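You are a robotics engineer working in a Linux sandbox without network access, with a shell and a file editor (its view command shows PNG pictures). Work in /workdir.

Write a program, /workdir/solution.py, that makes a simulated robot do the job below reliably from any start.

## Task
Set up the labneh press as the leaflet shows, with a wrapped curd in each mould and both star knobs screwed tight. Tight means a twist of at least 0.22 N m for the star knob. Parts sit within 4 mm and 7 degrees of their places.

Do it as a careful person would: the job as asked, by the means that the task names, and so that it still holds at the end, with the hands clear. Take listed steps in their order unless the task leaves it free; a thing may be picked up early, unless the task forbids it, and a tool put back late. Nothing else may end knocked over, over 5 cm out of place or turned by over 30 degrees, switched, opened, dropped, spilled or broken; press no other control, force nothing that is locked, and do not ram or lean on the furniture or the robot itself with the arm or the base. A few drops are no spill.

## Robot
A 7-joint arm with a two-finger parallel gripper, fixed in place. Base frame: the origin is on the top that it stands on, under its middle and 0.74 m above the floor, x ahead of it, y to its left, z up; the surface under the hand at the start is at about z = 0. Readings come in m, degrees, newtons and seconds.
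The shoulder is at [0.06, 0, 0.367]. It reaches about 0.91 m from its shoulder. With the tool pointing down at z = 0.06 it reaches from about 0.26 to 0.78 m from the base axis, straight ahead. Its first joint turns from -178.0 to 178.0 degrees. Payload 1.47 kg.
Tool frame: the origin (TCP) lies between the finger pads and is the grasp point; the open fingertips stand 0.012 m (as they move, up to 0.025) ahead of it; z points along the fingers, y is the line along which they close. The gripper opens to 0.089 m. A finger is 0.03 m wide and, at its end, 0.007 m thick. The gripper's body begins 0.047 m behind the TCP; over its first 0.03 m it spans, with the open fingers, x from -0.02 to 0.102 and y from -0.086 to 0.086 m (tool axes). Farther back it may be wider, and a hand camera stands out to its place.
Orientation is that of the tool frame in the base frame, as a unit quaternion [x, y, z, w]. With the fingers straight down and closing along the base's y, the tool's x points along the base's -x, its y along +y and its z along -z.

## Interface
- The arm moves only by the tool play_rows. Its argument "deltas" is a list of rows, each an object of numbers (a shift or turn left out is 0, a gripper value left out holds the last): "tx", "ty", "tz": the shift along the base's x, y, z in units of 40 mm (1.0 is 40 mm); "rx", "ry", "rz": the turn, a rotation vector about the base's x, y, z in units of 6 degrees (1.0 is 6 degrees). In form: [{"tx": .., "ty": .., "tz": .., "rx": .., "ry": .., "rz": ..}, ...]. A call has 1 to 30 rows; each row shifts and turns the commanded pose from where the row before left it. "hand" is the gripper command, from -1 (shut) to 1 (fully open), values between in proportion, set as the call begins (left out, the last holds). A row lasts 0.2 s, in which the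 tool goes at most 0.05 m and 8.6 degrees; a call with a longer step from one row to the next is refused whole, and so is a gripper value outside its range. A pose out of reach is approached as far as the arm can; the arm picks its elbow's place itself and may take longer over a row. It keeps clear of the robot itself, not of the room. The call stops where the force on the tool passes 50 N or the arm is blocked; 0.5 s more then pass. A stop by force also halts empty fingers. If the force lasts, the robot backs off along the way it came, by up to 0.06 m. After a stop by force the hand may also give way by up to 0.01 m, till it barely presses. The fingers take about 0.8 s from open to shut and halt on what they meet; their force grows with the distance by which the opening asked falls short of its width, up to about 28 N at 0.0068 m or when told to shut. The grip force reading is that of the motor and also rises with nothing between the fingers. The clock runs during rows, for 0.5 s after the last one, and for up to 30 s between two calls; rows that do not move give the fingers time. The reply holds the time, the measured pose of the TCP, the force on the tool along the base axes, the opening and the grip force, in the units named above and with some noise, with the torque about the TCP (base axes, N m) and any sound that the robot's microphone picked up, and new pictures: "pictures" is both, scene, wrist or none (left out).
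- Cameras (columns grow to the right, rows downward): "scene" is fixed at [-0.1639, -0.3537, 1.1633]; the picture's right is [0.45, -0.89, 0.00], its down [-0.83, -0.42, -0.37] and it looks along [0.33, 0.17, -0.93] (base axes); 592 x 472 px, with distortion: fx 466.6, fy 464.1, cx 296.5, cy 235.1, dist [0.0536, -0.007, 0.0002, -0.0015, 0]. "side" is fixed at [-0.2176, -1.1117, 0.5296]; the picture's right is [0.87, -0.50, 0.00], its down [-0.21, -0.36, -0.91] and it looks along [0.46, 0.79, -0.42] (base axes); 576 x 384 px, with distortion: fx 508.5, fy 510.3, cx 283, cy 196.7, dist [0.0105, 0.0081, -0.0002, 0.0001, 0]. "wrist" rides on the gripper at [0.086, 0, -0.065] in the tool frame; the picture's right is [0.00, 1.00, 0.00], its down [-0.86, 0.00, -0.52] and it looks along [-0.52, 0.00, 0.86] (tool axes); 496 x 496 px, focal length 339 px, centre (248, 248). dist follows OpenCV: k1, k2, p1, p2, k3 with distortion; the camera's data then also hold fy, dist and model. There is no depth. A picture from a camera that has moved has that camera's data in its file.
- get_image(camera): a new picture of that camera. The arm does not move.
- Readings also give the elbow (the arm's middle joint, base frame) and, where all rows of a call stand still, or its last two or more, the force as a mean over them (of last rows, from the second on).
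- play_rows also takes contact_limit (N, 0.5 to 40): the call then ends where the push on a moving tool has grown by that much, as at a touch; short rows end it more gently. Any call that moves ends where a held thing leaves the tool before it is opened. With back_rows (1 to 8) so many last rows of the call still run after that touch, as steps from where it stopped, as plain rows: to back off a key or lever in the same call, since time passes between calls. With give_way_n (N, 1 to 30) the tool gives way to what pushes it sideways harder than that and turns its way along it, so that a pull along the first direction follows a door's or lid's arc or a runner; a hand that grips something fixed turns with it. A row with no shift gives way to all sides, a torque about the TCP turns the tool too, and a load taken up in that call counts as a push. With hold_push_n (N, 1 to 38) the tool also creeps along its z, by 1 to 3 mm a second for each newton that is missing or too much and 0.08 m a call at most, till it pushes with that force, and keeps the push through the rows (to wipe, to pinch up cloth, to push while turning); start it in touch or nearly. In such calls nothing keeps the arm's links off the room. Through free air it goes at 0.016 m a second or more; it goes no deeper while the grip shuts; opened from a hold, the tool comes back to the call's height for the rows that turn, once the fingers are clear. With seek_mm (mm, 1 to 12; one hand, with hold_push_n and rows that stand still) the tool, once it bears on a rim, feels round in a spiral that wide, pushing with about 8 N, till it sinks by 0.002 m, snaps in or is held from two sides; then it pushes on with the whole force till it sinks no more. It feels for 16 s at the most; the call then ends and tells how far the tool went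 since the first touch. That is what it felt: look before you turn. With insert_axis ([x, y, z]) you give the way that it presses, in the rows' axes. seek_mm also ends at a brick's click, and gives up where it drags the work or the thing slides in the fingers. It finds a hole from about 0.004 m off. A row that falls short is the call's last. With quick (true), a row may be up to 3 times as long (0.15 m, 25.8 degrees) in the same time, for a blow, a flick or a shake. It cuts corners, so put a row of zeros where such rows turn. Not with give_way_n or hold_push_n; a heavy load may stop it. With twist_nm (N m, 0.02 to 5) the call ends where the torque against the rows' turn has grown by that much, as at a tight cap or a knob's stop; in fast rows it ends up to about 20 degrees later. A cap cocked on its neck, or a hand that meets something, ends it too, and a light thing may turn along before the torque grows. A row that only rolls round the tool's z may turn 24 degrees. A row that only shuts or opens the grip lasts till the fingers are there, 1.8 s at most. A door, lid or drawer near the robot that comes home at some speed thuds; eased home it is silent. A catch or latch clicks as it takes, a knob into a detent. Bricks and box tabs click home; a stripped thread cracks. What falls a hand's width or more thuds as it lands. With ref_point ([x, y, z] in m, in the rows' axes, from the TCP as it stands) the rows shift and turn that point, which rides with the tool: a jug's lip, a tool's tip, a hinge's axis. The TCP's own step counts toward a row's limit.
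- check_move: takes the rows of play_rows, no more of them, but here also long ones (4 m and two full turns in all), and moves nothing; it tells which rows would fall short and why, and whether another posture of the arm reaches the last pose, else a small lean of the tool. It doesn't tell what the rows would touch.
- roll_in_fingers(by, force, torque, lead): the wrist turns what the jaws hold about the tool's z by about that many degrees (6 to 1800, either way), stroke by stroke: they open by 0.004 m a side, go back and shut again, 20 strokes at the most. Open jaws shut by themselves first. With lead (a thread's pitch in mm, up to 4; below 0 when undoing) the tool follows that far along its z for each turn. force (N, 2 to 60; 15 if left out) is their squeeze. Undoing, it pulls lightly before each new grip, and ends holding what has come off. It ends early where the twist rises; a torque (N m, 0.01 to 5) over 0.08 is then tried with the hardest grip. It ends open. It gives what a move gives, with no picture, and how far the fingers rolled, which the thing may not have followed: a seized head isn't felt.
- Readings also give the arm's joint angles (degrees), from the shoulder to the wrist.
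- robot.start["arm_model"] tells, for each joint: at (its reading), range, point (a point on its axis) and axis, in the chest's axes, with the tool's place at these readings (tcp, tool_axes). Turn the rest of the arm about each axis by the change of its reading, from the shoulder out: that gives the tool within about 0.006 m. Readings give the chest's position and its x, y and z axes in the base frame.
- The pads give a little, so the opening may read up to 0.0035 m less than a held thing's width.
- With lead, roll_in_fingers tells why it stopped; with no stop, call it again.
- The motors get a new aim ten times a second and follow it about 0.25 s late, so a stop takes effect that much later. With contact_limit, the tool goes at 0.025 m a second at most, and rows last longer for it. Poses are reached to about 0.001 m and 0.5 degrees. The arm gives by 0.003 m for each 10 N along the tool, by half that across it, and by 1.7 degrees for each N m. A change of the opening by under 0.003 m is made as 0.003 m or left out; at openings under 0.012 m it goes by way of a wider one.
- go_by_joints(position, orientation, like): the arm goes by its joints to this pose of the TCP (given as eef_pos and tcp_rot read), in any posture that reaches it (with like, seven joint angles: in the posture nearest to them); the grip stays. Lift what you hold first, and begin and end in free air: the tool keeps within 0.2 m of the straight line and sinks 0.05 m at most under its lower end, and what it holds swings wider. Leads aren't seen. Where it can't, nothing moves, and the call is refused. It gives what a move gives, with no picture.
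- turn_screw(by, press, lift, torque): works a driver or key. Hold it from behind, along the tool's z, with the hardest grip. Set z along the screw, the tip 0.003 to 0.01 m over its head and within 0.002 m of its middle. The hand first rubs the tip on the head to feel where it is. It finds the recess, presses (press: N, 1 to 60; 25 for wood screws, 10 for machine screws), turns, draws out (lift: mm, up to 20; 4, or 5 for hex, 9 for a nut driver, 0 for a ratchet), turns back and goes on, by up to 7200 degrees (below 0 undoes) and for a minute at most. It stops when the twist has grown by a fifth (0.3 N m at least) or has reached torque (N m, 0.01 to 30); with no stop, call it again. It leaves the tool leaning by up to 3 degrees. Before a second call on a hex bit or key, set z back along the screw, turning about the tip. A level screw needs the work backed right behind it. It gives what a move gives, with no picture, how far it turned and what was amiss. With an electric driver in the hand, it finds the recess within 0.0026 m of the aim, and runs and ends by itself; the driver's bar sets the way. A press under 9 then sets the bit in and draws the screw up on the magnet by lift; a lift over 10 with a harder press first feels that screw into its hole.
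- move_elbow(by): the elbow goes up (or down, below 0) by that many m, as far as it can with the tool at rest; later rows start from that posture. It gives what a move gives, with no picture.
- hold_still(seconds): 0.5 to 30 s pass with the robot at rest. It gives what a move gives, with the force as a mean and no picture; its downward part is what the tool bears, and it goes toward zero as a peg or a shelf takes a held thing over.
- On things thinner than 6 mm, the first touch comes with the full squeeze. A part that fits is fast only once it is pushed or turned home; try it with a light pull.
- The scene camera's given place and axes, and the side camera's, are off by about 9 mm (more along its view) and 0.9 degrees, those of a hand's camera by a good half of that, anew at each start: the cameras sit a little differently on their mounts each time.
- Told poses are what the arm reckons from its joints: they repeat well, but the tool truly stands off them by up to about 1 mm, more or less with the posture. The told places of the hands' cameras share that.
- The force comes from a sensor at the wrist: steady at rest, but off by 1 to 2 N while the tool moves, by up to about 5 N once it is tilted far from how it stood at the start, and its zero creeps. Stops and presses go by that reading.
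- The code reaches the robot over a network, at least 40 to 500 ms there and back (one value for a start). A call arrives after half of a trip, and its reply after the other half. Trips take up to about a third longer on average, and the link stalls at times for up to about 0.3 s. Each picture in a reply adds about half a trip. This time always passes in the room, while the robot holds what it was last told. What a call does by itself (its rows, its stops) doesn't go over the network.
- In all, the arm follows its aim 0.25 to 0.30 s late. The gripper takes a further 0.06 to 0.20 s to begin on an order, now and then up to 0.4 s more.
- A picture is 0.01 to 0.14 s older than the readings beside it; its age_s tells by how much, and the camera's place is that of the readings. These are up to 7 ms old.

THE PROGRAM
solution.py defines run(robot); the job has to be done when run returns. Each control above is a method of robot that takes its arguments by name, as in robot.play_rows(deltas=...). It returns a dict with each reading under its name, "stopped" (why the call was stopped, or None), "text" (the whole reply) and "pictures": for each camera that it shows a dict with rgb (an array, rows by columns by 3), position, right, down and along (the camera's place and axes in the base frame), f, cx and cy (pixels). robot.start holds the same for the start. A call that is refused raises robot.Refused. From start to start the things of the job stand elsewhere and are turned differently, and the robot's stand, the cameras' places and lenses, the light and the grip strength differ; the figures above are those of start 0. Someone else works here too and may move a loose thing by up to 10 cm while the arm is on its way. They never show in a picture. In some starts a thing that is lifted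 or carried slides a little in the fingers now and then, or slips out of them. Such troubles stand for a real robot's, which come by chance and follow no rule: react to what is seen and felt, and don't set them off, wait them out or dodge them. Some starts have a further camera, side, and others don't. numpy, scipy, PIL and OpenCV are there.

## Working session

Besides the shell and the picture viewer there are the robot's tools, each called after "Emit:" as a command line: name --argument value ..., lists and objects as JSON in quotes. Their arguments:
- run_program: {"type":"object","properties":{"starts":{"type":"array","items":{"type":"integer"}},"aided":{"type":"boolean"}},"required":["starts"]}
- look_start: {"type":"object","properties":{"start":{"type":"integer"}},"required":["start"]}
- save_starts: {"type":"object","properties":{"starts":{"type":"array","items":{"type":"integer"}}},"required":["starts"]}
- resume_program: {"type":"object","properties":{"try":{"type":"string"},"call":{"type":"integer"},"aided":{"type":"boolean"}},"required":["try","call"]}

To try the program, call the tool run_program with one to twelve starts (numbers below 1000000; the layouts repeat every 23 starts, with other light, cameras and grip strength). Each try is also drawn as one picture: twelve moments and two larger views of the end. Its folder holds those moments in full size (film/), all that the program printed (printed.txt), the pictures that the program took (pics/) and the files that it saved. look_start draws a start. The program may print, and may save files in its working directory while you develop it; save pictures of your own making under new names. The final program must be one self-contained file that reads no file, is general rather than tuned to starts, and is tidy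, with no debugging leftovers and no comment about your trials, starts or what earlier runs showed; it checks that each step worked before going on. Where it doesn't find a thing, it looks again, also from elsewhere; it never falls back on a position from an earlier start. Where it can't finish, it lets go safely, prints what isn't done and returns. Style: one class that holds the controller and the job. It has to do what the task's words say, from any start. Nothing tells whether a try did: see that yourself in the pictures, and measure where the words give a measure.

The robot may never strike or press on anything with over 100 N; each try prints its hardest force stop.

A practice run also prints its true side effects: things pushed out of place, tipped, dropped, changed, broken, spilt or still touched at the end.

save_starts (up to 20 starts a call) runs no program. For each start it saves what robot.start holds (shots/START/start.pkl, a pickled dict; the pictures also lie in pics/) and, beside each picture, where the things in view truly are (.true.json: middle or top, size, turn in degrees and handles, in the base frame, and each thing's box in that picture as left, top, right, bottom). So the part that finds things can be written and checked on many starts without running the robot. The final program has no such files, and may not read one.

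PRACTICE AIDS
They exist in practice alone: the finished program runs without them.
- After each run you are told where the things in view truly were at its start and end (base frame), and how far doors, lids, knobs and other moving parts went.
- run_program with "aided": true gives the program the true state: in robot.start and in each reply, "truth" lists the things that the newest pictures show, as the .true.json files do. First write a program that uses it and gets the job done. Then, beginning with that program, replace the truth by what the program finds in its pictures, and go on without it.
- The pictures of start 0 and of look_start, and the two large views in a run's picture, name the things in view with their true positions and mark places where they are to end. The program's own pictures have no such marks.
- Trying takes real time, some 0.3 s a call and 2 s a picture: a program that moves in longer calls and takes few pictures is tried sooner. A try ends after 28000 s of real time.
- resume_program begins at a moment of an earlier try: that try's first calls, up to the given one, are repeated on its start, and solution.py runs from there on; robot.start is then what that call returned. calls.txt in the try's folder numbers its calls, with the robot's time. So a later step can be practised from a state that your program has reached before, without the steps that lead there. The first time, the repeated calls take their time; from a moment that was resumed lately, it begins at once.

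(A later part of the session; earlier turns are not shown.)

```bash
cd /workdir && sed -n 800,1200p solution.py
```

```text
            start[3] = wrap(start[3] + self.joints[6]) - self.joints[6]
        ways = [[start, end]] if distance(self.tool, goal) < 0.06 else []
        for floor in np.arange(0.07, 0.33, 0.035):
            tops = [key + np.eye(6)[2] * max(0.0, floor - self.lowest(from_polar(key), self.gap, self.held))
                    for key in (start, end)]
            inner = [np.r_[np.clip(top[0], nearest, 0.62), top[1:]] for top in tops]
            ways += [[start, *inner, end], [start, tops[0], *inner, tops[1], end]]
        for keys in ways:
            poses = [pose for first, second in zip(keys, keys[1:]) if abs(second - first).max() > 1e-6
                     for pose in arc(first, second)] or [goal]
            steps = (pose for before, after in zip([self.tool, *poses], poses) for pose in line(before, after, 0.02))
            if all(self.room_at(pose) > min(ROOM, 0.12 * distance(pose, self.tool), 0.12 * distance(pose, goal))
                   for pose in steps):
                return poses
        return None

    def reaches(self, poses, further=()):
        """Whether the arm can follow a way and then go straight on through some more poses."""
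        poses = poses[::-(len(poses) // (30 - len(further)) + 1)][::-1] + list(further)
        try:
            return "would fall short" not in self.robot.check_move(deltas=self.rows(poses))
        except self.robot.Refused:
            return False

    def travel(self, goal, further=()):
        """Goes to a pose if there is a clear way and the further poses can be reached from it."""
        close_in = min(to_polar(pose)[0] for pose in (self.tool, goal)) < 0.3
        ways = (self.route(goal, nearest) for nearest in ((0.24, 0.33) if close_in else (0.24,)))
        poses = next((way for way in ways if way and self.reaches(way, further)), None)
        if not poses:
            return False
        behind = [self.tool, *poses]
        stopped = self.follow(poses)
        if stopped == SHORT:
            reached = np.argmin([distance(pose, self.tool) for pose in behind])
            self.follow(behind[reached::-1][:5])
        elif stopped:
            raise Trouble(f"the arm was stopped on its way: {stopped}")
        return not stopped

    def tool_at(self, joints):
        """The tool's pose at these joint angles."""
        arm, pose = self.arm, frame(SHOULDER * [0, 0, 1])
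        for point, axis, change in zip(arm.point, arm.axis, joints - arm.at):
            pose = pose @ frame(point, axis * change) @ frame(-point)
        return pose @ frame(arm.tcp, Rotation.from_matrix(arm.tool_axes.T).as_rotvec(degrees=True))

    def wrist_side(self):
        """0 in the usual posture; 1 or -1 with the wrist turned over, which reaches nearer to the robot."""
        return np.sign(self.joints[4]) * (self.joints[5] < 0 and abs(self.joints[4]) > 90)

    def contorted(self):
        """Whether the elbow or the wrist has swung far out of the arm's plane."""
        return max(abs(self.joints[[2, 4]])) > 50

    def steer(self, joints):
        """Leads the arm by rows toward these joint angles, till its wrist has them."""
        for _ in range(8):
            change = joints - self.joints
            if abs(change[4:6]).max() < 10:
                return
            change *= min(1, 30 / abs(change).max())
            mend = self.tool @ np.linalg.inv(self.tool_at(self.joints))
            poses = [mend @ self.tool_at(self.joints + change * share) for share in np.arange(1, 9) / 8]
            if min(map(self.room_at, poses)) < ROOM or self.follow(poses):
                raise Trouble("the wrist has no room to turn over")

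    def flip_wrist(self, side, gate, end):
        """Takes the sixth joint through zero, on the way by a gate to an end posture."""
        mirror, swing = np.resize((side, 1), 7), np.eye(7)[0] * to_polar(self.tool)[1]
        self.steer(gate * mirror + swing)
        self.steer(np.r_[self.joints[:5], np.sign(end[5]) * 35, self.joints[6]])
        self.steer(end * mirror + swing)

    def raise_elbow(self):
        """Brings the arm into its plane, in steps small enough to foresee its way; stretched, it passes higher."""
        joints = ELBOW_UP + np.eye(7)[0] * to_polar(self.tool)[1]
        shares = np.linspace(0, 1, 4 * int(abs(joints - self.joints).max() / 50) + 5)[1:, None]
        for stretch in (0, 15, 30, 45):
            way = self.joints + (joints - self.joints) * shares - np.eye(7)[3] * stretch * np.sin(np.pi * shares)
            tools = [self.tool_at(angles) for angles in way]
            if min(map(self.room_at, tools)) > 2 * ROOM:
                break
        else:
            return
        for angles, tool in zip(way[3::4], tools[3::4]):
            turn = Rotation.from_matrix(tool[:3, :3]).as_quat()
            with suppress(self.robot.Refused):
                self.read(self.robot.go_by_joints(position=tool[:3, 3].tolist(), orientation=turn.tolist(),
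                                                  like=angles.tolist()))
        self.play([{}] * 2)

    def take_posture(self, side, bearing):
        """Puts the wrist to this side, high over the table. A long swing begins with the elbow up."""
        if not self.wrist_side() and abs(bearing - to_polar(self.tool)[1]) > SWING:
            self.take_posture(0, to_polar(self.tool)[1])
        if self.room_at(self.tool) < ROOM / 3:
            self.draw_clear()
        key = to_polar(self.tool)
        gates = ((0.27, bearing, 0.27, 0, 0, 0), (0.27, key[1], 0.27, 0, 0, 0),
                 (np.clip(key[0], 0.24, 0.5), key[1], 0.27, *key[3:]))
        if not any(self.travel(from_polar(gate)) for gate in gates) and self.tool[2, 3] < 0.25:
            self.move(shifted(self.tool, (0, 0, 0.27 - self.tool[2, 3])), 0.005, contact_limit=12)
            if self.tool[2, 3] < 0.23:
                return
        if self.wrist_side() not in (0, side):
            self.flip_wrist(self.wrist_side(), FLIP_BACK, ELBOW_UP)
        if not self.wrist_side():
            self.raise_elbow()
            if side:
                self.flip_wrist(side, FLIP_OVER, WRIST_OVER)

    def postures_for(self, pose):
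        """The wrist's sides with which to try for a pose, the best first; None is the arm as it stands."""
        radius, bearing, z = to_polar(pose)[:3]
        over = [1, -1] if bearing < 0 else [-1, 1]
        if radius < 0.205 and z > 0.14:
            return [None, *over, 0] if self.wrist_side() else [*over, 0]
        sides = [0, *over] if radius < 0.3 else [0]
        easy = self.held or not self.contorted() and abs(bearing - to_polar(self.tool)[1]) < SWING
        return [None, *sides] if easy or distance(self.tool, pose) < 0.06 else sides

    def travel_to_one(self, options, what, skip=0):
        """Goes to the first option that can be reached, in another posture if need be, and returns it.

        An option has a pose and further poses that have to be reachable from there. So many of
        the postures are skipped at first. A shoulder that has swung near its limits is brought back.
        """
        sides = self.postures_for(options[0].pose) if options else []
        for side in islice(cycle(sides), skip, skip + len(sides)):
            if side is not None:
                self.take_posture(side, to_polar(options[0].pose)[1])
            option = next((option for option in options if self.travel(option.pose, option.further)), None)
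            if option and (side is not None or self.wrist_side() or (abs(self.joints[:2]) < (155, 110)).all()):
                return option
        raise Trouble(f"{what} is out of reach")

    @staticmethod
    def best(options, count):
        return sorted(options, key=lambda option: option.cost)[:count]

    @staticmethod
    def strain(tool):
        """How awkward a pose is for the arm. Only a hand that points toward the robot can lean far."""
        key = to_polar(tool)
        lean = np.hypot(*key[4:])
        if np.linalg.norm(wrist_of(tool) - SHOULDER) > 0.645 or abs(key[3]) > 160 or lean > max(46, 1.25 * key[5]):
            return np.inf
        return abs(key[3]) / 90 + lean / 10 + 15 * max(0, 0.27 - key[0])

    def eye_pose(self, target, reach, spin, inward=0.0):
        """The tool's pose from which the camera looks at a point from this far."""
        pose = from_polar((0, to_polar(frame(target))[1], 0, spin, 0, inward))
        return shifted(pose, target - apply(pose @ self.mount, (0, 0, reach)))

    # ------------------------------------------------------------------ looking round

    def scan(self, poses, count=None):
        """Pictures from those of these poses that can be reached."""
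        return list(islice((self.look() for pose in poses if self.travel(pose)), count))

    def overview(self, turn):
        """Pictures of the whole table, from stands that are swung round by this much."""
        return self.scan(from_polar(np.add(key, (0, turn, 0, 0, 0, 0))) for key in SURVEY)

    def look_round(self, point, reach):
        """Up to three pictures of a point from different sides."""
        if self.contorted() and not self.held:
            self.take_posture(0, to_polar(frame(point))[1])
        stands = ((0, -30), (-70, 0), (70, 0), (0, 10), (-50, -30), (50, -30), (-40, 20), (40, 20), (0, -50))
        return self.scan((self.eye_pose(point, reach, spin, inward) for spin, inward in stands), 3)

    def survey(self):
        """Looks over the table, calibrates the camera on the press base and finds the things."""
        self.travel(from_polar((0.38, to_polar(self.tool)[1], 0.36, 0, 0, 0)))
        views = []
        for turn in (0, 20, -20):
            views += self.overview(turn)
            self.learn_wood(views)
            self.find_table(views)
            for kind in ("leaflet", "base"):
                self.take_stock([kind], views, slack=0.016)
            if len(self.things) == 2:
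                break
        else:
            raise Failure("the press base or the leaflet is not to be seen")
        self.base = self.all_of("base")[0]
        self.find_walls()
        close = self.calibrate(views)
        for thing in self.things:
            thing.pose = self.measure(thing, close if thing is self.base else views)[0]
        self.take_stock(COUNTS, views + close)

    def find_walls(self):
        """Keeps the hand from the wall behind the leaflet and from what stands beside the table."""
        middle, size, yaw = cv2.minAreaRect(self.table)
        for quarter in range(4):
            side = frame((*middle, 0), (0, 0, yaw + 90 * quarter))
            wall = side[:2, 0] @ self.all_of("leaflet")[0].pose[:2, 1] > 0.7
            edge = size[quarter % 2] / 2 + (0 if wall else 0.05)
            self.room.append(solid(apply(side, block((edge, edge + 1), (-2, 2), (-0.1, 2 if wall else 0.15)))))

    def calibrate(self, views):
        """Fits the camera's place on the hand to pictures of the press base from all round."""
        base, level = self.base, (0.005, 0.005, 0, 0, 0, 3)
        stands = ((0, -30), (-55, 0), (-125, -8), (-90, -20), (0, 0), (55, 0), (125, -8), (90, -20),
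                  (100, 25), (50, 20), (0, 20), (-50, 20), (-100, 25), (-130, 35), (130, 35))
        middle = apply(base.pose, (0, 0, SLAB_TOP))
        poses = [self.eye_pose(middle, 0.33, *stand) for stand in stands]
        close = self.scan((pose for pose in poses if to_polar(pose)[0] > 0.24), 8)
        base.pose = self.fit(base, base.pose, views + close, level, reaches=(12, 9, 6, 4), calibrate=True)[0]
        base.pose, support = self.fit(base, base.pose, close, level, calibrate=True)
        if len(close) < 3 or support < 0.4:
            raise Failure("the camera could not be calibrated on the press base")
        return close

    def study(self, thing):
        """Measures a thing that may lean on another or have fallen over. Returns whether it is there."""
        views = self.look_round(apply(thing.pose, (0, 0, thing.form.height / 2)), 0.26)
        for other in self.neighbours(thing, thing.pose) if thing.troubles else ():
            if other.kind in PARTS and not other.placed:  # it may have been knocked aside
                pose, quality = self.measure(other, views, 0.024)
                other.pose = pose if quality > 0.45 else other.pose
        believed, results = thing.pose, [self.measure_askew(thing, views)]
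        if 0.08 < results[0][1] < 0.45:
            thing.pose = results[0][0]
            results.append(self.measure_askew(thing, views))
        pose, thing.quality = max(results, key=lambda result: result[1])
        thing.pose, thing.unsure = (pose, False) if thing.quality > 0.3 else (believed, thing.unsure)
        return thing.quality > 0.3

    def candidates(self, kind, lost):
        """Things that may be a missing one: round where it was lost, all over the table, or on top of others."""
        if lost:
            if lost.pose[2, 3] > 0.02:
                yield new_thing(kind, lost.pose)
            place = lost.pose[:3, 3] * [1, 1, 0]
            yield from self.detect([kind], self.look_round(place, 0.36), middle=place, span=0.25)[:3]
        yield from self.detect([kind], self.overview(0))[:3]
        if lost:
            hosts = [other for other in self.things if not other.placed and other.kind != "leaflet"]
            for host in sorted(hosts, key=lambda other: distance(other.pose, lost.pose) - 2 * other.form.radius)[:4]:
                yield self.detect_on(host, lost, self.look_round(apply(host.pose, (0, 0, 0.03)), 0.33))
        for turn in (20, -20):
            yield from self.detect([kind], self.overview(turn))[:3]

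    def search(self, kind, lost=None):
        """Finds a missing thing and adds it to the known ones. One on top of others has to show more clearly."""
        self.set_gap(OPEN)
        found = []
        for thing in self.candidates(kind, lost):
            thing.troubles = 1
            if thing.quality > 0.04 and self.study(thing):
                found.append(thing)
                thing.quality -= 0.15 * (apply(thing.pose, thing.form.corners)[:, 2].min() > 0.015)
                if thing.quality > 0.4:
                    break
        if not found:
            raise Failure(f"a {kind} is not to be seen")
        self.things.append(max(found, key=lambda thing: thing.quality))
        return self.things[-1]

    def find_press(self):
        """Measures the press base anew, and shifts all that is on it along. Returns whether it was seen."""
        before = self.base.pose
        views = self.look_round(apply(before, (0, 0, SLAB_TOP)), 0.38)
        parts = [(thing, np.linalg.inv(before) @ thing.pose) for thing in self.things if thing.placed]
        measured = []
        for pose in [before, *self.blobs("base", views, before[:3, 3], 0.3)[:2]]:
            self.base.pose = pose @ frame(turn=(0, 0, 180 * (pose[:3, 0] @ before[:3, 0] < 0)))
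            measured.append(self.measure(self.base, views, 0.016))
        pose, quality = max(measured, key=lambda result: result[1])
        self.base.pose = pose if quality > 0.25 else before
        for thing, on_base in parts:
            thing.pose = self.base.pose @ on_base
        return quality > 0.25

    # ------------------------------------------------------------------ picking up

    @staticmethod
    def grasps(kind, lean, cant=0):
        """The tool's poses that hold a part, in its frame, leaning about the line of closing and canted across it."""
        part = PARTS[kind]
        heel = 0.011 * np.clip(lean / 24, -1, 1)
        tip = part.tip + np.sin(np.radians(np.abs([lean, cant]))) @ (0.015 - abs(heel), part.width / 2 + 0.01)
        return [frame(turn=(0, 0, yaw)) @ frame((part.spot[0], y, tip)) @ DOWN @ frame(turn=(cant, lean, 0))
                @ frame((heel, 0, -tip_lead(part.width)))
                for yaw, y in product(part.yaws, {part.spot[1], -part.spot[1]})]

    def waist_grasps(self, thing):
        """The tool's poses that hold a fallen part by its waist, with the fingertips off the table, in its frame."""
        height, width = PARTS[thing.kind].waist
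        reach = frame((0, 0, 0.007 - tip_lead(width)))
        if thing.kind == "bar":
            on_edge = frame((0, 0, height), (-90 * np.sign(thing.pose[2, 1]), 0, 0)) @ frame((0, 0, 0.006))
            return [on_edge @ frame(turn=(0, 0, yaw)) @ DOWN @ reach for yaw in (0, 180)]
        upturned, grasps = tilt_of(thing.pose) > 165, []
        x, y = thing.pose[:2, 0 if upturned else 2]
        waist = frame(apply(thing.pose, (0, 0, height)), (0, 0, np.degrees(np.arctan2(y, x))))
        for roll, yaw, lean in product(ROLLS if upturned else (0, 22, -22), (0, 180), LEANS):
            rolled = thing.pose @ frame(turn=(0, 0, roll)) @ np.linalg.inv(thing.pose)
            tool = rolled @ waist @ frame(turn=(0, 0, yaw)) @ DOWN @ frame(turn=(0, lean, 0)) @ reach
            tool = tool @ frame((np.sign(lean) * np.clip(0.002 - self.lowest(tool, width), 0, 0.011), 0, 0))
            lift = np.clip(0.002 - self.lowest(tool, width), 0, 0.005)
            grasps.append(np.linalg.inv(thing.pose) @ shifted(tool, (0, 0, lift)))
        return grasps

    @staticmethod
    def rough_grasps(thing):
        """The tool's poses straight down round a small part however it lies, in its frame, and their width."""
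        corners, width = apply(thing.pose, thing.form.corners), 2 * thing.form.radius
        low, middle = corners.min(0), (corners.min(0) + corners.max(0)) / 2
        heights = (0.7 * low[2] + 0.3 * middle[2], middle[2])
        tools = [frame((*middle[:2], z), (0, 0, yaw)) @ DOWN @ frame((x, 0, -tip_lead(width)))
                 for z, yaw, x in product(heights, ALL_ROUND, (-0.008, 0, 0.008))]
        return [np.linalg.inv(thing.pose) @ tool for tool in tools], width

    @staticmethod
    def righting(thing, in_hand):
        """The tool's turn from straight down that sets a held part most nearly upright, and the tilt then left."""
        if abs(in_hand[1, 2]) > 0.5:  # a bar that is held on edge only has to topple
            return (45 * (thing.kind == "bar"), 0, 0), 45
        lean = np.degrees(np.arctan2(in_hand[0, 2], -in_hand[2, 2]))
        lean = wrap(lean - np.mean(LEAN_RANGE), 180 if thing.form.reversible else 360) + np.mean(LEAN_RANGE)
        left = abs(lean - np.clip(lean, *LEAN_RANGE))
        return (0, np.clip(lean, *LEAN_RANGE) * (left < 100), 0), left

    def sequel(self, thing, grasp):
        """How awkward a grasp makes what follows it: setting the part upright, or the tray on the press."""
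        if thing.kind == "tray":
            seats = [self.base.pose @ frame((0, 0, SLAB_TOP), (0, 0, yaw)) for yaw in (0, 180)]
            return min(3, *(self.strain(seat @ grasp) for seat in seats))
        turn, left = self.righting(thing, np.linalg.inv(grasp))
        return left / 5 + max(0, turn[1] - 55) / 7

    def grasp_options(self, thing, grasps, width, rough=False):
        """The best of these grasps that have room; those like one that did not get down count for less."""
        options, back = [], frame((0, 0, -0.06))
        for grasp in grasps:
            tool = thing.pose @ grasp
            if self.strain(tool) < np.inf and self.lowest(tool, width) > 0.001:
                gap = width + PARTS[thing.kind].spare
                room = min(self.clearance(pose, gap, skip=thing) for pose in (tool, tool @ back))
                if room > 0.0015:
                    cost = self.strain(tool) + (400 * tool[2, 3] if rough else self.sequel(thing, grasp))
                    cost += 2 * sum(distance(tool, missed) < 0.02 and np.linalg.norm(turn_between(tool, missed)) < 35
                                    for missed in self.missed)
                    options.append(SimpleNamespace(cost=cost - 100 * min(room, 0.02), pose=tool @ back, further=[tool],
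                                                   grasp=grasp, width=width, rough=rough))
        return self.best(options, 5)

    def approach(self, thing):
        """Brings the open hand over a part and measures it from there. Returns the chosen option.

        A part that lies too near to others for a proper grasp gets a rough one, to be moved into the open.
        """
        part = PARTS[thing.kind]
        for _ in range(4):
            options = []
            if tilt_of(thing.pose) < 50:
                for lean in (0, 12, -12, 24, -24, 36, -36):
                    options += self.grasp_options(thing, self.grasps(thing.kind, lean), part.width)
                for cant in (12, -12, 20, -20) if thing.kind == "bar" else ():
                    options += self.grasp_options(thing, self.grasps("bar", 0, cant), part.width)
            if tilt_of(thing.pose) > (40 if thing.kind == "bar" else 20) and part.waist:
                options += self.grasp_options(thing, self.waist_grasps(thing), part.waist[1])
            if not options and not thing.form.long:
                options = self.grasp_options(thing, *self.rough_grasps(thing), rough=True)
            option = self.travel_to_one(options, f"the {thing.kind}")
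            self.set_gap(option.width + part.spare)
            before, view = thing.pose, self.look()
            pose, quality = self.measure(thing, [view], 0.012)
            if quality < (0.1 if thing.troubles else 0.25):
                raise Trouble(f"the {thing.kind} is not where it was")
            if quality > 0.25:
                thing.pose = self.open_end(thing, pose, view) if thing.kind == "mould" else pose
            if distance(before, thing.pose) < 0.008 and np.linalg.norm(turn_between(before, thing.pose)) < 12:
                return option
        raise Trouble(f"the {thing.kind} does not lie still")

    def pick(self, thing):
        """Takes a part and lifts it. Returns whether it is held straight."""
        if thing.unsure or any(self.overlaps(thing, slate, 0.01) for slate in self.all_of("slate")):
            self.study(thing)
        if thing.unsure:
            raise Trouble(f"the {thing.kind} has not stayed where it was put")
        option = self.approach(thing)
        grasp, width, tool = option.grasp, option.width, thing.pose @ option.grasp
        self.move(tool @ frame((0, 0, -0.055)))
        stopped = self.move(tool, 0.005, contact_limit=6)
        if distance(self.tool, tool) > (0.003 if stopped else 0.007):
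            self.missed.append(tool)
            raise Trouble(f"the fingers do not get down to the {thing.kind}")
        thing.in_hand = np.linalg.inv(grasp)
        thing.in_hand[[0, 2], 3] = (np.linalg.inv(self.tool) @ thing.pose)[[0, 2], 3]
        self.grip(thing)
        view, straight = self.look(), tilt_of(grasp @ DOWN) < 1 and tilt_of(thing.pose) < 4 and not option.rough
        if straight and thing.kind in ("tray", "mould", "bar"):
            self.trim_camera(view)
        seen, thing.clarity = self.see_held(view, thing.in_hand)
        thing.seems = np.linalg.inv(thing.in_hand) @ seen
```

```bash
cd /workdir && sed -n 1200,1600p solution.py
```

```text
        thing.seems = np.linalg.inv(thing.in_hand) @ seen
        if not self.gripping() or not (option.rough or thing.clarity > 0.2 and -0.012 < self.gap - width < 0.005):
            self.let_go()
            raise Trouble(f"the {thing.kind} is not in the fingers")
        gripped, way = self.tool, -self.tool[:3, 2] if thing.pose[2, 3] < 0.02 else np.eye(3)[2]
        if self.move(shifted(gripped, 0.045 * way), 0.005, contact_limit=min(8 + abs(self.reply["force"][2]), 30)):
            self.move(gripped, 0.005, contact_limit=12)
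            self.let_go()
            raise Trouble(f"the {thing.kind} does not come up freely")
        return straight

    def grip(self, thing):
        """Shuts the fingers on a part; on a curd in small steps, and only just enough to hold it."""
        if thing.kind == "curd":
            corners, across = thing.form.corners, thing.in_hand[1, :3]
            gap = np.ptp(corners @ across) - CURD_SQUEEZE
            for step in (2, 1, 0):
                self.set_gap(gap + step * LEAST_STEP)
            for _ in range(4):  # the fingers may chatter on it for a moment
                if not self.play([{}] * 2)["stopped"] and abs(self.gap - gap) < 0.0015:
                    break
            thing.form = shape((LIGHT,), [solid(corners - 0.04 * np.outer(corners @ across, across))], reversible=True)
        else:
            self.set_gap(0)
        if thing.kind == "bar":  # canted fingers turn it square to their pads
            cant = wrap(np.degrees(np.arctan2(*thing.in_hand[[2, 1], 1])), 90)
            middle = apply(thing.in_hand, (0, 0, thing.form.height / 2))
            thing.in_hand = self.nudged(thing.in_hand, middle, np.eye(3), np.array([0, 0, 0, -cant, 0, 0]))
        self.held = thing

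    def gripping(self):
        """Whether the fingers hold something. A curd is held so lightly that it may take a look to tell."""
        thing = self.held
        if thing.kind == "curd":
            return self.reply["grip_force"] > 0.6 or self.see_held(self.look(), thing.in_hand @ thing.seems)[1] > 0.55
        return self.gap > 0.0004 and self.reply["grip_force"] > 5

    def loose_gap(self):
        """An opening a little wider than the held part."""
        return max(self.gap, PARTS[self.held.kind].width) + 0.012

    def let_go(self):
        gap, thing, self.held = self.loose_gap(), self.held, None
        thing.form = SHAPES[thing.kind]
        self.set_gap(gap)

    def trim_camera(self, view):
        """Corrects the camera's place by the held part: the fingers centre a round one and square a long one."""
        thing, turn = self.held, 2 * bool(self.held.form.period)
        seen, support = self.see_held(view, thing.in_hand, (0.003, 0.003, 0.003, 0, turn, turn), (9, 6, 3, 2))
        if support > 0.5 and turn:
            self.mount = frame(turn=turn_between(seen, thing.in_hand) * [0, 0, 1]) @ self.mount
        elif support > 0.5:
            self.mount[1, 3] -= (seen - thing.in_hand)[1, 3]

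    def see_held(self, view, in_hand, spread=(0.003, 0.0007, 0.003, 3, 4, 0.5), reaches=(4, 3, 2, 2)):
        """Where the held part shows in the tool frame, if it is near this pose, and how clearly."""
        spread = np.multiply(spread, (1, 1, 1, self.held.kind == "tray", 1, 1))  # pinched by one wall, it may droop
        pose, support = self.fit(self.held, view.tool @ in_hand, [view], spread, view.tool[:3, :3], (), reaches)
        return np.linalg.inv(view.tool) @ pose, support

    def check_hold(self, view):
        """Follows a slide of the held part in the fingers. Returns whether it was a large one."""
        thing, steps = self.held, np.linspace(-0.014, 0.014, 29)
        before = thing.in_hand @ thing.seems
        unmoved = self.see_held(view, before, np.zeros(6))[1]
        seen, support = self.see_held(view, before)
        swept = self.sweep(thing, view.tool @ before, [view], (steps, [0], steps, [0], np.arange(-15, 16, 3), [0]),
                           view.tool[:3, :3])[0]
        other, other_support = self.see_held(view, np.linalg.inv(view.tool) @ swept)
        colour, other_colour = (self.colour_match(thing, view.tool @ pose, [view])[0] for pose in (seen, other))
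        if other_support > support + 0.15 and other_colour > colour - 0.05:
            seen, support = self.see_held(view, other)
        if not self.gripping() or support < min(0.3, 0.6 * thing.clarity):
            raise Trouble(f"the {thing.kind} has shifted or slipped from the fingers")
        if support < unmoved + 0.12:
            return False
        thing.in_hand = seen @ np.linalg.inv(thing.seems)
        return distance(before, seen) > 0.003 or np.linalg.norm(turn_between(before, seen)) > 3

    # ------------------------------------------------------------------ putting down

    def places(self, goals, rise, load=None):
        """The best of these poses for the held part that have room, as options to travel to."""
        options = []
        for goal in goals:
            tool = goal @ np.linalg.inv(self.held.in_hand)
            if self.strain(tool) < np.inf and self.lowest(tool, self.gap) > 0.0005:
                room = min(self.clearance(shifted(tool, (0, 0, z)), gap, load)
                           for z, gap in product((0, rise), (self.gap, self.loose_gap())))
                if room > 0:
                    options.append(SimpleNamespace(cost=self.strain(tool) - 100 * min(room, 0.03), goal=goal,
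                                                   pose=shifted(tool, (0, 0, rise + 0.02)),
                                                   further=[shifted(tool, (0, 0, -0.012))]))
        return self.best(options, 10)

    def carry(self, options):
        """Brings the held part over one of these places and returns its pose there."""
        return self.travel_to_one(options, f"the place for the {self.held.kind}").goal

    def free_spots(self, radii):
        """The places on the table at these radii that have the most room for the held part, near ones first."""
        taken = np.concatenate([apply(thing.pose, thing.form.skin) for thing in self.things if thing is not self.held])

        def merit(spot):
            free = min(np.hypot(*(taken[:, :2] - spot[:2]).T).min(), self.inset(spot) - 0.04)
            return min(free - self.held.form.radius, 0.08) - 0.04 * np.linalg.norm(spot - self.tool[:3, 3])

        spots = [from_polar((radius, bearing, 0, 0, 0, 0))[:3, 3] for radius in radii for bearing in range(-100, 81, 6)]
        return sorted(spots, key=merit, reverse=True)

    def free_places(self, turn):
        """Options for standing the held part on the table with the hand turned so from straight down."""
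        thing, goals = self.held, []
        spots = self.free_spots((0.33, 0.36, 0.39))[:16] if turn[1] > 45 else self.free_spots(SPOT_RADII)[:6]
        for spot, yaw in product(spots, ALL_ROUND):
            tool = frame(turn=(0, 0, yaw)) @ DOWN @ frame(turn=turn)
            middle = apply(tool @ thing.in_hand, (0, 0, thing.form.height / 2))
            low = min(self.lowest(tool, self.gap, thing),
                      *(self.lowest(tool, gap) - 0.002 for gap in (self.gap, self.loose_gap())))
            goals.append(shifted(tool @ thing.in_hand, spot - (*middle[:2], low)))
        return self.places(goals, 0.02, thing)

    def set_down(self):
        """Stands the held part on a free piece of the table, as upright as the hand can."""
        thing = self.held
        with suppress(Trouble):
            self.check_hold(self.look())
        turn = self.righting(thing, thing.in_hand)[0]
        goal = self.carry(next(filter(None, (self.free_places(np.minimum(turn, most)) for most in (90, 55, 45))), []))
        tool = goal @ np.linalg.inv(thing.in_hand)
        self.move(shifted(tool, (0, 0, 0 if turn[0] else -0.008)), 0.003, contact_limit=4)
        thing.pose, thing.unsure = goal, thing.troubles > 0 or tilt_of(goal) > 5
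        self.let_go()
        self.move(shifted(self.tool, 0.06 * (np.eye(3)[2] - tool[2, 1] * tool[:3, 1])))

    def lower(self, tool, part):
        """Lowers the held part till it bears on something. Returns whether the tool has then reached this pose."""
        def left():
            return (self.tool - tool)[2, 3]

        free, play = self.reply["force"][2], part.play
        self.move(shifted(tool, (0, 0, 0 if part.drop else -0.008)), 0.003, contact_limit=5)
        # A part that only scrapes ends that move too, so the rest is done in steps that are felt at rest.
        for z in np.arange(left() - 0.002, -0.002, -0.002):
            if left() < play / 2 or self.reply["force"][2] - free > 3:
                break
            self.move(shifted(tool, (0, 0, z)))
        if not part.drop and not self.gripping():
            raise Trouble(f"the {self.held.kind} has slipped from the fingers")
        if not part.drop and left() > play:
            stopped = self.play([{}] * 3, hold_push_n=6, seek_mm=4, insert_axis=[0, 0, -1])["stopped"]
            if "sank" in (stopped or ""):
                play = max(play, 0.003)
        return -part.rise - 0.002 < left() < play

    def check_host(self, host, view):
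        """Measures the thing that the held part is to go on, from the posture that will put it there."""
        spread = (0.0008, 0.0008, 0.0005, 0, 0, 0.3 * bool(host.form.period))
        pose, support = self.fit(host, host.pose, [view], spread, others=self.neighbours(host, host.pose))
        if support > 0.4:
            host.pose = pose
        return support > 0.3

    def seat(self, host, place):
        """Puts the held part at this place on its host."""
        thing, doubted = self.held, False
        part = PARTS[thing.kind]
        rise, yaws = part.rise - part.drop, (0, 180) if thing.form.period == 180 else ALL_ROUND
        for _ in range(5):
            goals = [host.pose @ frame(np.add(place, (0, 0, part.drop)), (0, 0, yaw)) for yaw in yaws]
            on_host = np.linalg.inv(host.pose) @ self.carry(self.places(goals, rise))
            view = self.look()
            if self.check_hold(view):
                if thing.kind == "tray":
                    raise Trouble("the tray hangs from the fingertips")
                continue
            if self.check_host(host, view) or doubted:
                tool = host.pose @ on_host @ np.linalg.inv(thing.in_hand)
                self.aim(shifted(tool, (0, 0, rise + 0.004)))
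                seated = self.lower(tool, part)
                if not seated:
                    stuck = self.move(shifted(tool, (0, 0, rise + 0.02)), 0.0025, contact_limit=12)
                    seated = stuck and thing.kind == "knob"  # it has taken hold of its thread
                if seated:
                    thing.pose, thing.placed = host.pose @ on_host @ frame((0, 0, -part.drop)), True
                    self.let_go()
                    self.move(shifted(self.tool, (0, 0, rise + 0.03)))
                    return
            if not self.find_press():
                break
            doubted = True
        raise Trouble(f"the {thing.kind} does not go into its place")

    @staticmethod
    def sits(thing, goal):
        """Whether a part is in its place; a knob may be on its way down its rod."""
        part, offset = PARTS[thing.kind], (thing.pose - goal) @ (0, 0, thing.form.height, 1)
        swerve = wrap(yaw_of(thing.pose) - yaw_of(goal), 180) * (thing.form.period == 180)
        return (np.hypot(*offset[:2]) < part.stray and -0.013 < offset[2] < max(part.play, 0.0025)
                and abs(swerve) < 4 and tilt_of(thing.pose) < part.slant)

    def check_place(self, thing, goal):
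        """Looks whether a part that was let go sits in its place; the tray could ride on a pin."""
        view, believed = self.look(), thing.pose
        thing.pose, quality = self.measure(thing, [view], 0.004)
        if quality < 0.2 or not self.sits(thing, goal):
            thing.pose, views = believed, self.look_round(apply(goal, (0, 0, thing.form.height)), 0.22)
            thing.pose, quality = self.measure(thing, views, 0.004)
        if thing.kind == "tray":
            self.study(thing)
        if quality < 0.15 or not self.sits(thing, goal):
            raise Trouble(f"the {thing.kind} does not sit in its place")

    @staticmethod
    def settle(thing, goal):
        """Takes a part as placed: level, and but for a knob, at its seat's height."""
        x, y, top = apply(thing.pose, (0, 0, thing.form.height))
        z = top - thing.form.height if thing.kind == "knob" else goal[2, 3]
        thing.pose, thing.placed = frame((x, y, z), (0, 0, yaw_of(thing.pose))), True

    # ------------------------------------------------------------------ the knobs

    def reach_knob(self, knob):
        """Brings the open hand over a knob, at the end of a stroke that has room.

        Returns the stroke's length and the spin at which it begins.
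        """
        options = []
        self.set_gap(PARTS["knob"].width + PARTS["knob"].spare)
        strokes = (180, 120, 60) if to_polar(knob.pose)[0] > 0.245 else (120, 60)  # long ones swing a folded arm
        for stroke, grasp in product(strokes, self.grasps("knob", 0)):
            tools = [knob.pose @ frame(turn=(0, 0, turn)) @ grasp for turn in range(0, stroke + 1, 30)]
            cost = max(map(self.strain, tools)) - stroke / 90
            if cost < np.inf and min(self.clearance(tool, self.gap, skip=knob) for tool in tools) > 0.003:
                options.append(SimpleNamespace(cost=cost, pose=shifted(tools[0], (0, 0, 0.03)), stroke=stroke,
                                               further=[shifted(tool, (0, 0, -0.015)) for tool in tools]))
        option = self.travel_to_one(self.best(options, 18), "a knob", knob.cramped)
        return option.stroke, to_polar(option.further[-1])[3]

    def wind_back(self, knob, spin):
        """Rolls the open hand back to this spin, and measures the knob from both ends of that roll."""
        views, back = [self.look()], spin - to_polar(self.tool)[3]
        count, steps = int(abs(back) / 20) + 1, np.linspace(-0.005, 0.005, 11)
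        self.play([self.row((0, 0, 0), -self.tool[:3, 2] * back / count)] * count + [{}] * 2)
        views.append(self.look())
        pose = self.sweep(knob, knob.pose, views, (steps, steps, steps, [0], [0], range(-30, 30, 10)))[0]
        pose, quality = self.rate(knob, pose, views, (0.002, 0.002, 0.002, 0, 0, 5), ())
        if quality < 0.25:
            raise Trouble("a knob is not on its rod")
        knob.pose = pose
        knob.seat = knob.seat or KNOB_Z + np.clip(pose[2, 3] - KNOB_ON_Z, -0.003, 0.003)

    def turn_knob(self, knob, degrees, short=-np.inf):
        """Screws a knob down by up to this much, but to this far short of its seat. Returns whether it came tight."""
        (stroke, spin), opening = self.reach_knob(knob), self.gap
        for index in range(degrees // stroke):
            self.wind_back(knob, spin)
            left = (knob.pose[2, 3] - knob.seat - short) / PITCH * 360
            if left < stroke / 2:
                break
            tool = min((knob.pose @ grasp for grasp in self.grasps("knob", 0)),
                       key=lambda pose: np.linalg.norm(turn_between(self.tool, pose)))
            if index == 0 and self.move(tool, 0.005, contact_limit=6):
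                raise Trouble("the fingers met something at a knob")
            self.aim(tool)
            try:
                reply = self.read(self.robot.roll_in_fingers(by=stroke, force=25, torque=TWIST, lead=PITCH * 1000))
            except self.robot.Refused as refusal:
                reply = {"stopped": f"refused: {refusal}"}
            self.set_gap(opening)
            rolled, stopped = reply.get("fingers rolled", 0), reply["stopped"] or ""
            drift = (self.tool - tool)[:2, 3]
            knob.pose = shifted(knob.pose, (*drift, -PITCH * rolled / 360)) @ frame(turn=(0, 0, -rolled))
            if "twist" in stopped:
                return True
            if stopped or rolled < 6 or np.hypot(*drift) > 0.003:
                knob.cramped += 1
                break
        return False

    def run_down(self, knob):
        """Screws a knob down till it is just above its collar; further down it would tip the bar."""
        for _ in range(4):
            tight = self.turn_knob(knob, 3240, 0.0015)
            if knob.pose[2, 3] - knob.seat < (0.0045 if tight else 0.0021):
                return
        raise Failure("a knob does not go down its rod")

    def tighten(self, knobs):
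        """Turns the knobs by turns till both are tight, and the first still is."""
        firm = 0
        for knob in islice(cycle(knobs), 20):
            try:
                firm = firm + 1 if self.turn_knob(knob, 360) else 0
            except Trouble:
                firm = 0
                self.draw_clear()
                self.find_press()
            if firm == 3:
                return
        raise Failure("the knobs do not come tight")

    # ------------------------------------------------------------------ the job

    def fetch(self, thing):
        """Picks a part up; one that comes up leaning is stood upright and taken again."""
        for _ in range(6):
            if self.pick(thing):
                return
            self.set_down()
        raise Trouble(f"the {thing.kind} does not stand upright")

    def recover(self, thing, goal):
        """Sets a part down if it is still held, and else finds it again. Returns the part."""
        thing.troubles += 1
        by_press = np.hypot(*(self.tool - self.base.pose)[:2, 3]) < 0.25
        self.play([{}] * 4)
        kept = self.held and self.gripping()
        if self.held and not kept:
            pose = self.tool @ thing.in_hand
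            thing.pose = goal if np.hypot(*(pose - goal)[:2, 3]) < 0.01 else shifted(pose, (0, 0, -pose[2, 3]))
            self.let_go()
        self.draw_clear()
        if kept:
            self.set_down()
        if by_press:
            self.find_press()
        if kept:
            return thing
        self.things = [other for other in self.things if other is not thing]
        return self.search(thing.kind, thing)

    def choose(self, kind, goal):
        """The loose part to go on with: one that has fallen into its place or onto others, else the least trouble."""
        loose = [thing for thing in self.all_of(kind) if not thing.placed] or [self.search(kind)]
        return min(loose, key=lambda one: (not self.sits(one, goal), one.troubles - 3 * (one.pose[2, 3] > 0.02)))

    def install(self, kind, host, place):
        """Fetches a part of this kind and seats it on its host, trying anew where that goes wrong."""
        def goal():
            return host.pose @ frame(place)

        thing = None
        for attempt in range(10):
            try:
                if thing:
                    self.recover(thing, goal()).troubles = attempt
                thing = self.choose(kind, goal())
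                if not self.sits(thing, goal()):
                    self.fetch(thing)
                    self.seat(host, place)
                    self.check_place(thing, goal())
                self.settle(thing, goal())
                if kind == "knob":
                    self.run_down(thing)
                return thing
            except Trouble as trouble:
                reason = trouble
        raise Failure(str(reason))

    def assemble(self):
        """The leaflet's steps, in their order."""
        self.survey()
        tray = self.install("tray", self.base, (0, 0, SLAB_TOP))
        moulds = [self.install("mould", tray, (x, 0, FLOOR)) for x in (-SEAT_X, SEAT_X)]
        for mould in moulds:
            self.install("curd", mould, (0, 0, FLOOR))
        for mould in moulds:
            self.install("plunger", mould, (0, 0, FLOOR + SHAPES["curd"].height))
        self.install("bar", self.base, (0, 0, BAR_Z))
        for x in (-ROD_X, ROD_X):
            self.install("collar", self.base, (x, 0, COLLAR_Z))
        self.tighten([self.install("knob", self.base, (x, 0, KNOB_ON_Z)) for x in (-ROD_X, ROD_X)][::-1])

    def withdraw(self):
        """Puts down what is still held and takes the hand clear."""
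        with suppress(Trouble):
            if self.held and self.gripping():
                self.draw_clear()
                self.set_down()
        with suppress(Trouble):
            if self.held:
                self.move(shifted(self.tool, (0, 0, -self.tool[2, 3])), 0.004, contact_limit=4)
                self.let_go()
            self.draw_clear()
            self.move(shifted(self.tool, (0, 0, 0.05)))

    def run(self):
        try:
            self.assemble()
        except (Trouble, Failure) as failure:
            missing = [kind for kind in PARTS if sum(thing.placed for thing in self.all_of(kind)) < COUNTS[kind]]
            print(f"Stopped because {failure}. Not done:", ", ".join([*missing, "tightening the knobs"]))
        self.withdraw()


def run(robot):
    LabnehPress(robot).run()
```

```bash
cd /workdir; cat build.sh dev.py devrun.py full.py quick.py lg.sh ev.sh; ls runs/037_start204 runs/037_start204/film
```

```text
#!/bin/bash
# usage: build.sh [extra files appended after the final program]; with none, the debug lines are stripped
cd /workdir
if [ $# -eq 0 ]; then python3 strip.py > solution.py; else cat p1_geo.py p2_see.py p3_move.py p4_job.py "$@" > solution.py; fi
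python3 -m py_compile solution.py


import pickle, time, traceback
np.set_printoptions(precision=4, suppress=True, linewidth=170)
T0 = time.time()
LOG = open('log.txt', 'w')
def log(*a):
    print(*a, file=LOG, flush=True)
class Spy:
    def __init__(s, robot):
        s.r = robot; s.n = 0; s.start = robot.start; s.Refused = robot.Refused
    def __getattr__(s, name):
        f = getattr(s.r, name)
        def g(**k):
            s.n += 1
            if time.time() - T0 > LIMIT: raise RuntimeError('time cap')
            r = f(**k)
            o = {a: b for a, b in k.items() if a != 'deltas'}
            if name == 'check_move':
                if 'would fall short' in r: log(f'  #{s.n} check', str(r['would fall short'])[:200])
            else:
                extra = {a[:12]: (b[:70] if isinstance(b, str) and name == 'play_rows' else b) for a, b in r.items() if a not in ('mean force', 'text', 'clock', 'eef_pos', 'tcp_rot', 'force', 'torque', 'finger_gap', 'grip_force', 'joint angles', 'elbow', 'chest position', 'chest axes', 'pictures', 'truth') and b}
                log(f"  #{s.n} t{r['clock']:.0f} {name[:4]}{len(k.get('deltas', []))}", o or '', r['eef_pos'], 'F', r['force'], 'g', r['finger_gap'], r['grip_force'], 'q', [round(x) for x in r['joint angles']], extra or '')
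            return r
        return g
class Dev(LabnehPress):
    nview = 0; truth = []
    def look(s):
        v = super().look(); s.nview += 1; v.n = s.nview
        p = dict(s.reply['pictures']['wrist']); p.update(tcp=s.tool[:3, 3], gap=s.gap, mount=s.mount, truth=s.reply.get('truth'), things=[(t.kind, t.pose) for t in s.things], held=(s.held.kind, s.held.in_hand) if s.held else None)
        pickle.dump(p, open(f'v{v.n:03d}.pkl', 'wb')); log('view', v.n)
        s.truth = s.reply.get('truth') or []
        return v
    def note(s, what, thing, pose=None, views=(), q=None):
        pose = thing.pose if pose is None else pose
        c = apply(pose, (0, 0, thing.form.height / 2)); e = ''
        T = s.truth['things'] if isinstance(s.truth, dict) else s.truth
        T = [o for o in T if thing.kind in o['name']]
        if T:
            o = min(T, key=lambda o: np.linalg.norm(c - o['centre'])); e = f"err {((c - o['centre']) * 1000).round(1)} true tilt {o['tilt']} yaw {o['yaw']}"
        log(what, thing.kind, pose[:3, 3], f'yaw {yaw_of(pose):.1f} tilt {tilt_of(pose):.1f}', '' if q is None else f'q {q:.2f}', e)
        for v in views[-1:]:
            im = np.ascontiguousarray(v.image.clip(0, 255).astype(np.uint8)[..., ::-1])
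            pts = s.outline(thing, pose, v)[0]
            for x, y in s.project(v, apply(pose, pts))[::2]:
                if 0 <= x < 495 and 0 <= y < 495: im[int(round(y)), int(round(x))] = (0, 255, 0)
            cv2.imwrite(f'o{v.n:03d}_{what}_{thing.kind}.jpg', im)
    def dump(s, name):
        pickle.dump({k: v for k, v in s.__dict__.items() if k not in ('robot', 'reply', 'truth')}, open(name, 'wb'))
    def install(s, *a):
        s.dump(f'state{s.robot.n:03d}.pkl'); log('==== install', a[0], 'state', s.robot.n)
        return super().install(*a)
    def recover(s, thing, goal):
        s.dump(f'state{s.robot.n:03d}_rec.pkl')
        r = s.robot.r.get_image(camera='scene'); s.robot.n += 1; cv2.imwrite(f'rec{s.robot.n:03d}.jpg', r['pictures']['scene']['rgb'][..., ::-1])
        T = r.get('truth') or []; T = T['things'] if isinstance(T, dict) else T
        log('   truth', [(o['centre'], o['tilt']) for o in T if thing.kind in o['name']], 'tool', s.tool[:3, 3])
        return super().recover(thing, goal)
    def quick(s): return QUICK and min(to_polar(s.base.pose @ frame((x, 0, 0)))[0] for x in (-.1, .1)) > .245
    def run_down(s, knob): s.turn_knob(knob, 360, 0) if s.quick() else super().run_down(knob)
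    def tighten(s, knobs): s.quick() or super().tighten(knobs)
def run(robot):
    job = Dev(Spy(robot))
    try:
        job.run()
    except Exception:
        log(traceback.format_exc()); print(traceback.format_exc()[-300:])
    log('END')
    job.dump('state.pkl')
QUICK = False; LIMIT = 4600

QUICK = True; LIMIT = 3000
#!/bin/bash
# lg.sh run from to : compact log lines
sed -n "$2,$3p" runs/$1/log.txt | sed -E "s/'joints allow': \[[^]]*\],? ?//; s/, 'stopped in r': '[^']*'//; s/\{\} *$//; s/\{'position': .*'like': \[([^]]*)\].*\}( \[)/GO\2/; s/'pictures': 'wrist'/pic/; s/'contact_limit'/cl/; s/'hand': (-?[0-9]\.[0-9]{0,2})[0-9]*/hand \1/; s/([0-9]\.[0-9]{4})[0-9]+/\1/g; s/, / /g; s/ +/ /g; s/'force': 25 'torque': 0.34 'lead': 1.25//" | cut -c1-${4:-190}
#!/bin/bash
# ev.sh run [from] [to]: events only
grep -n 'TROUBLE\|FORCED\|   truth\|^study\|^candidate\|====\|^press\|placed2\|seek\|Error' runs/$1/log.txt | awk -F: -v a=${2:-0} -v b=${3:-99999} '$1>=a && $1<=b' | grep -v 'TROUBLE forced' | sed -E 's/ +/ /g; s/([0-9]\.[0-9]{3})[0-9]+/\1/g; s/, / /g; s/true tilt/T/; s/ yaw [-0-9.]+$//; s/ state [0-9]+//' | cut -c1-150
runs/037_start204:
calls.txt
film
film.png
pics
printed.txt
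solution.py

runs/037_start204/film:
00_0s.png
01_40s.png
02_90s.png
03_149s.png
04_216s.png
05_341s.png
06_472s.png
07_726s.png
08_857s.png
09_1021s.png
10_1266s.png
11_1416s.png
```

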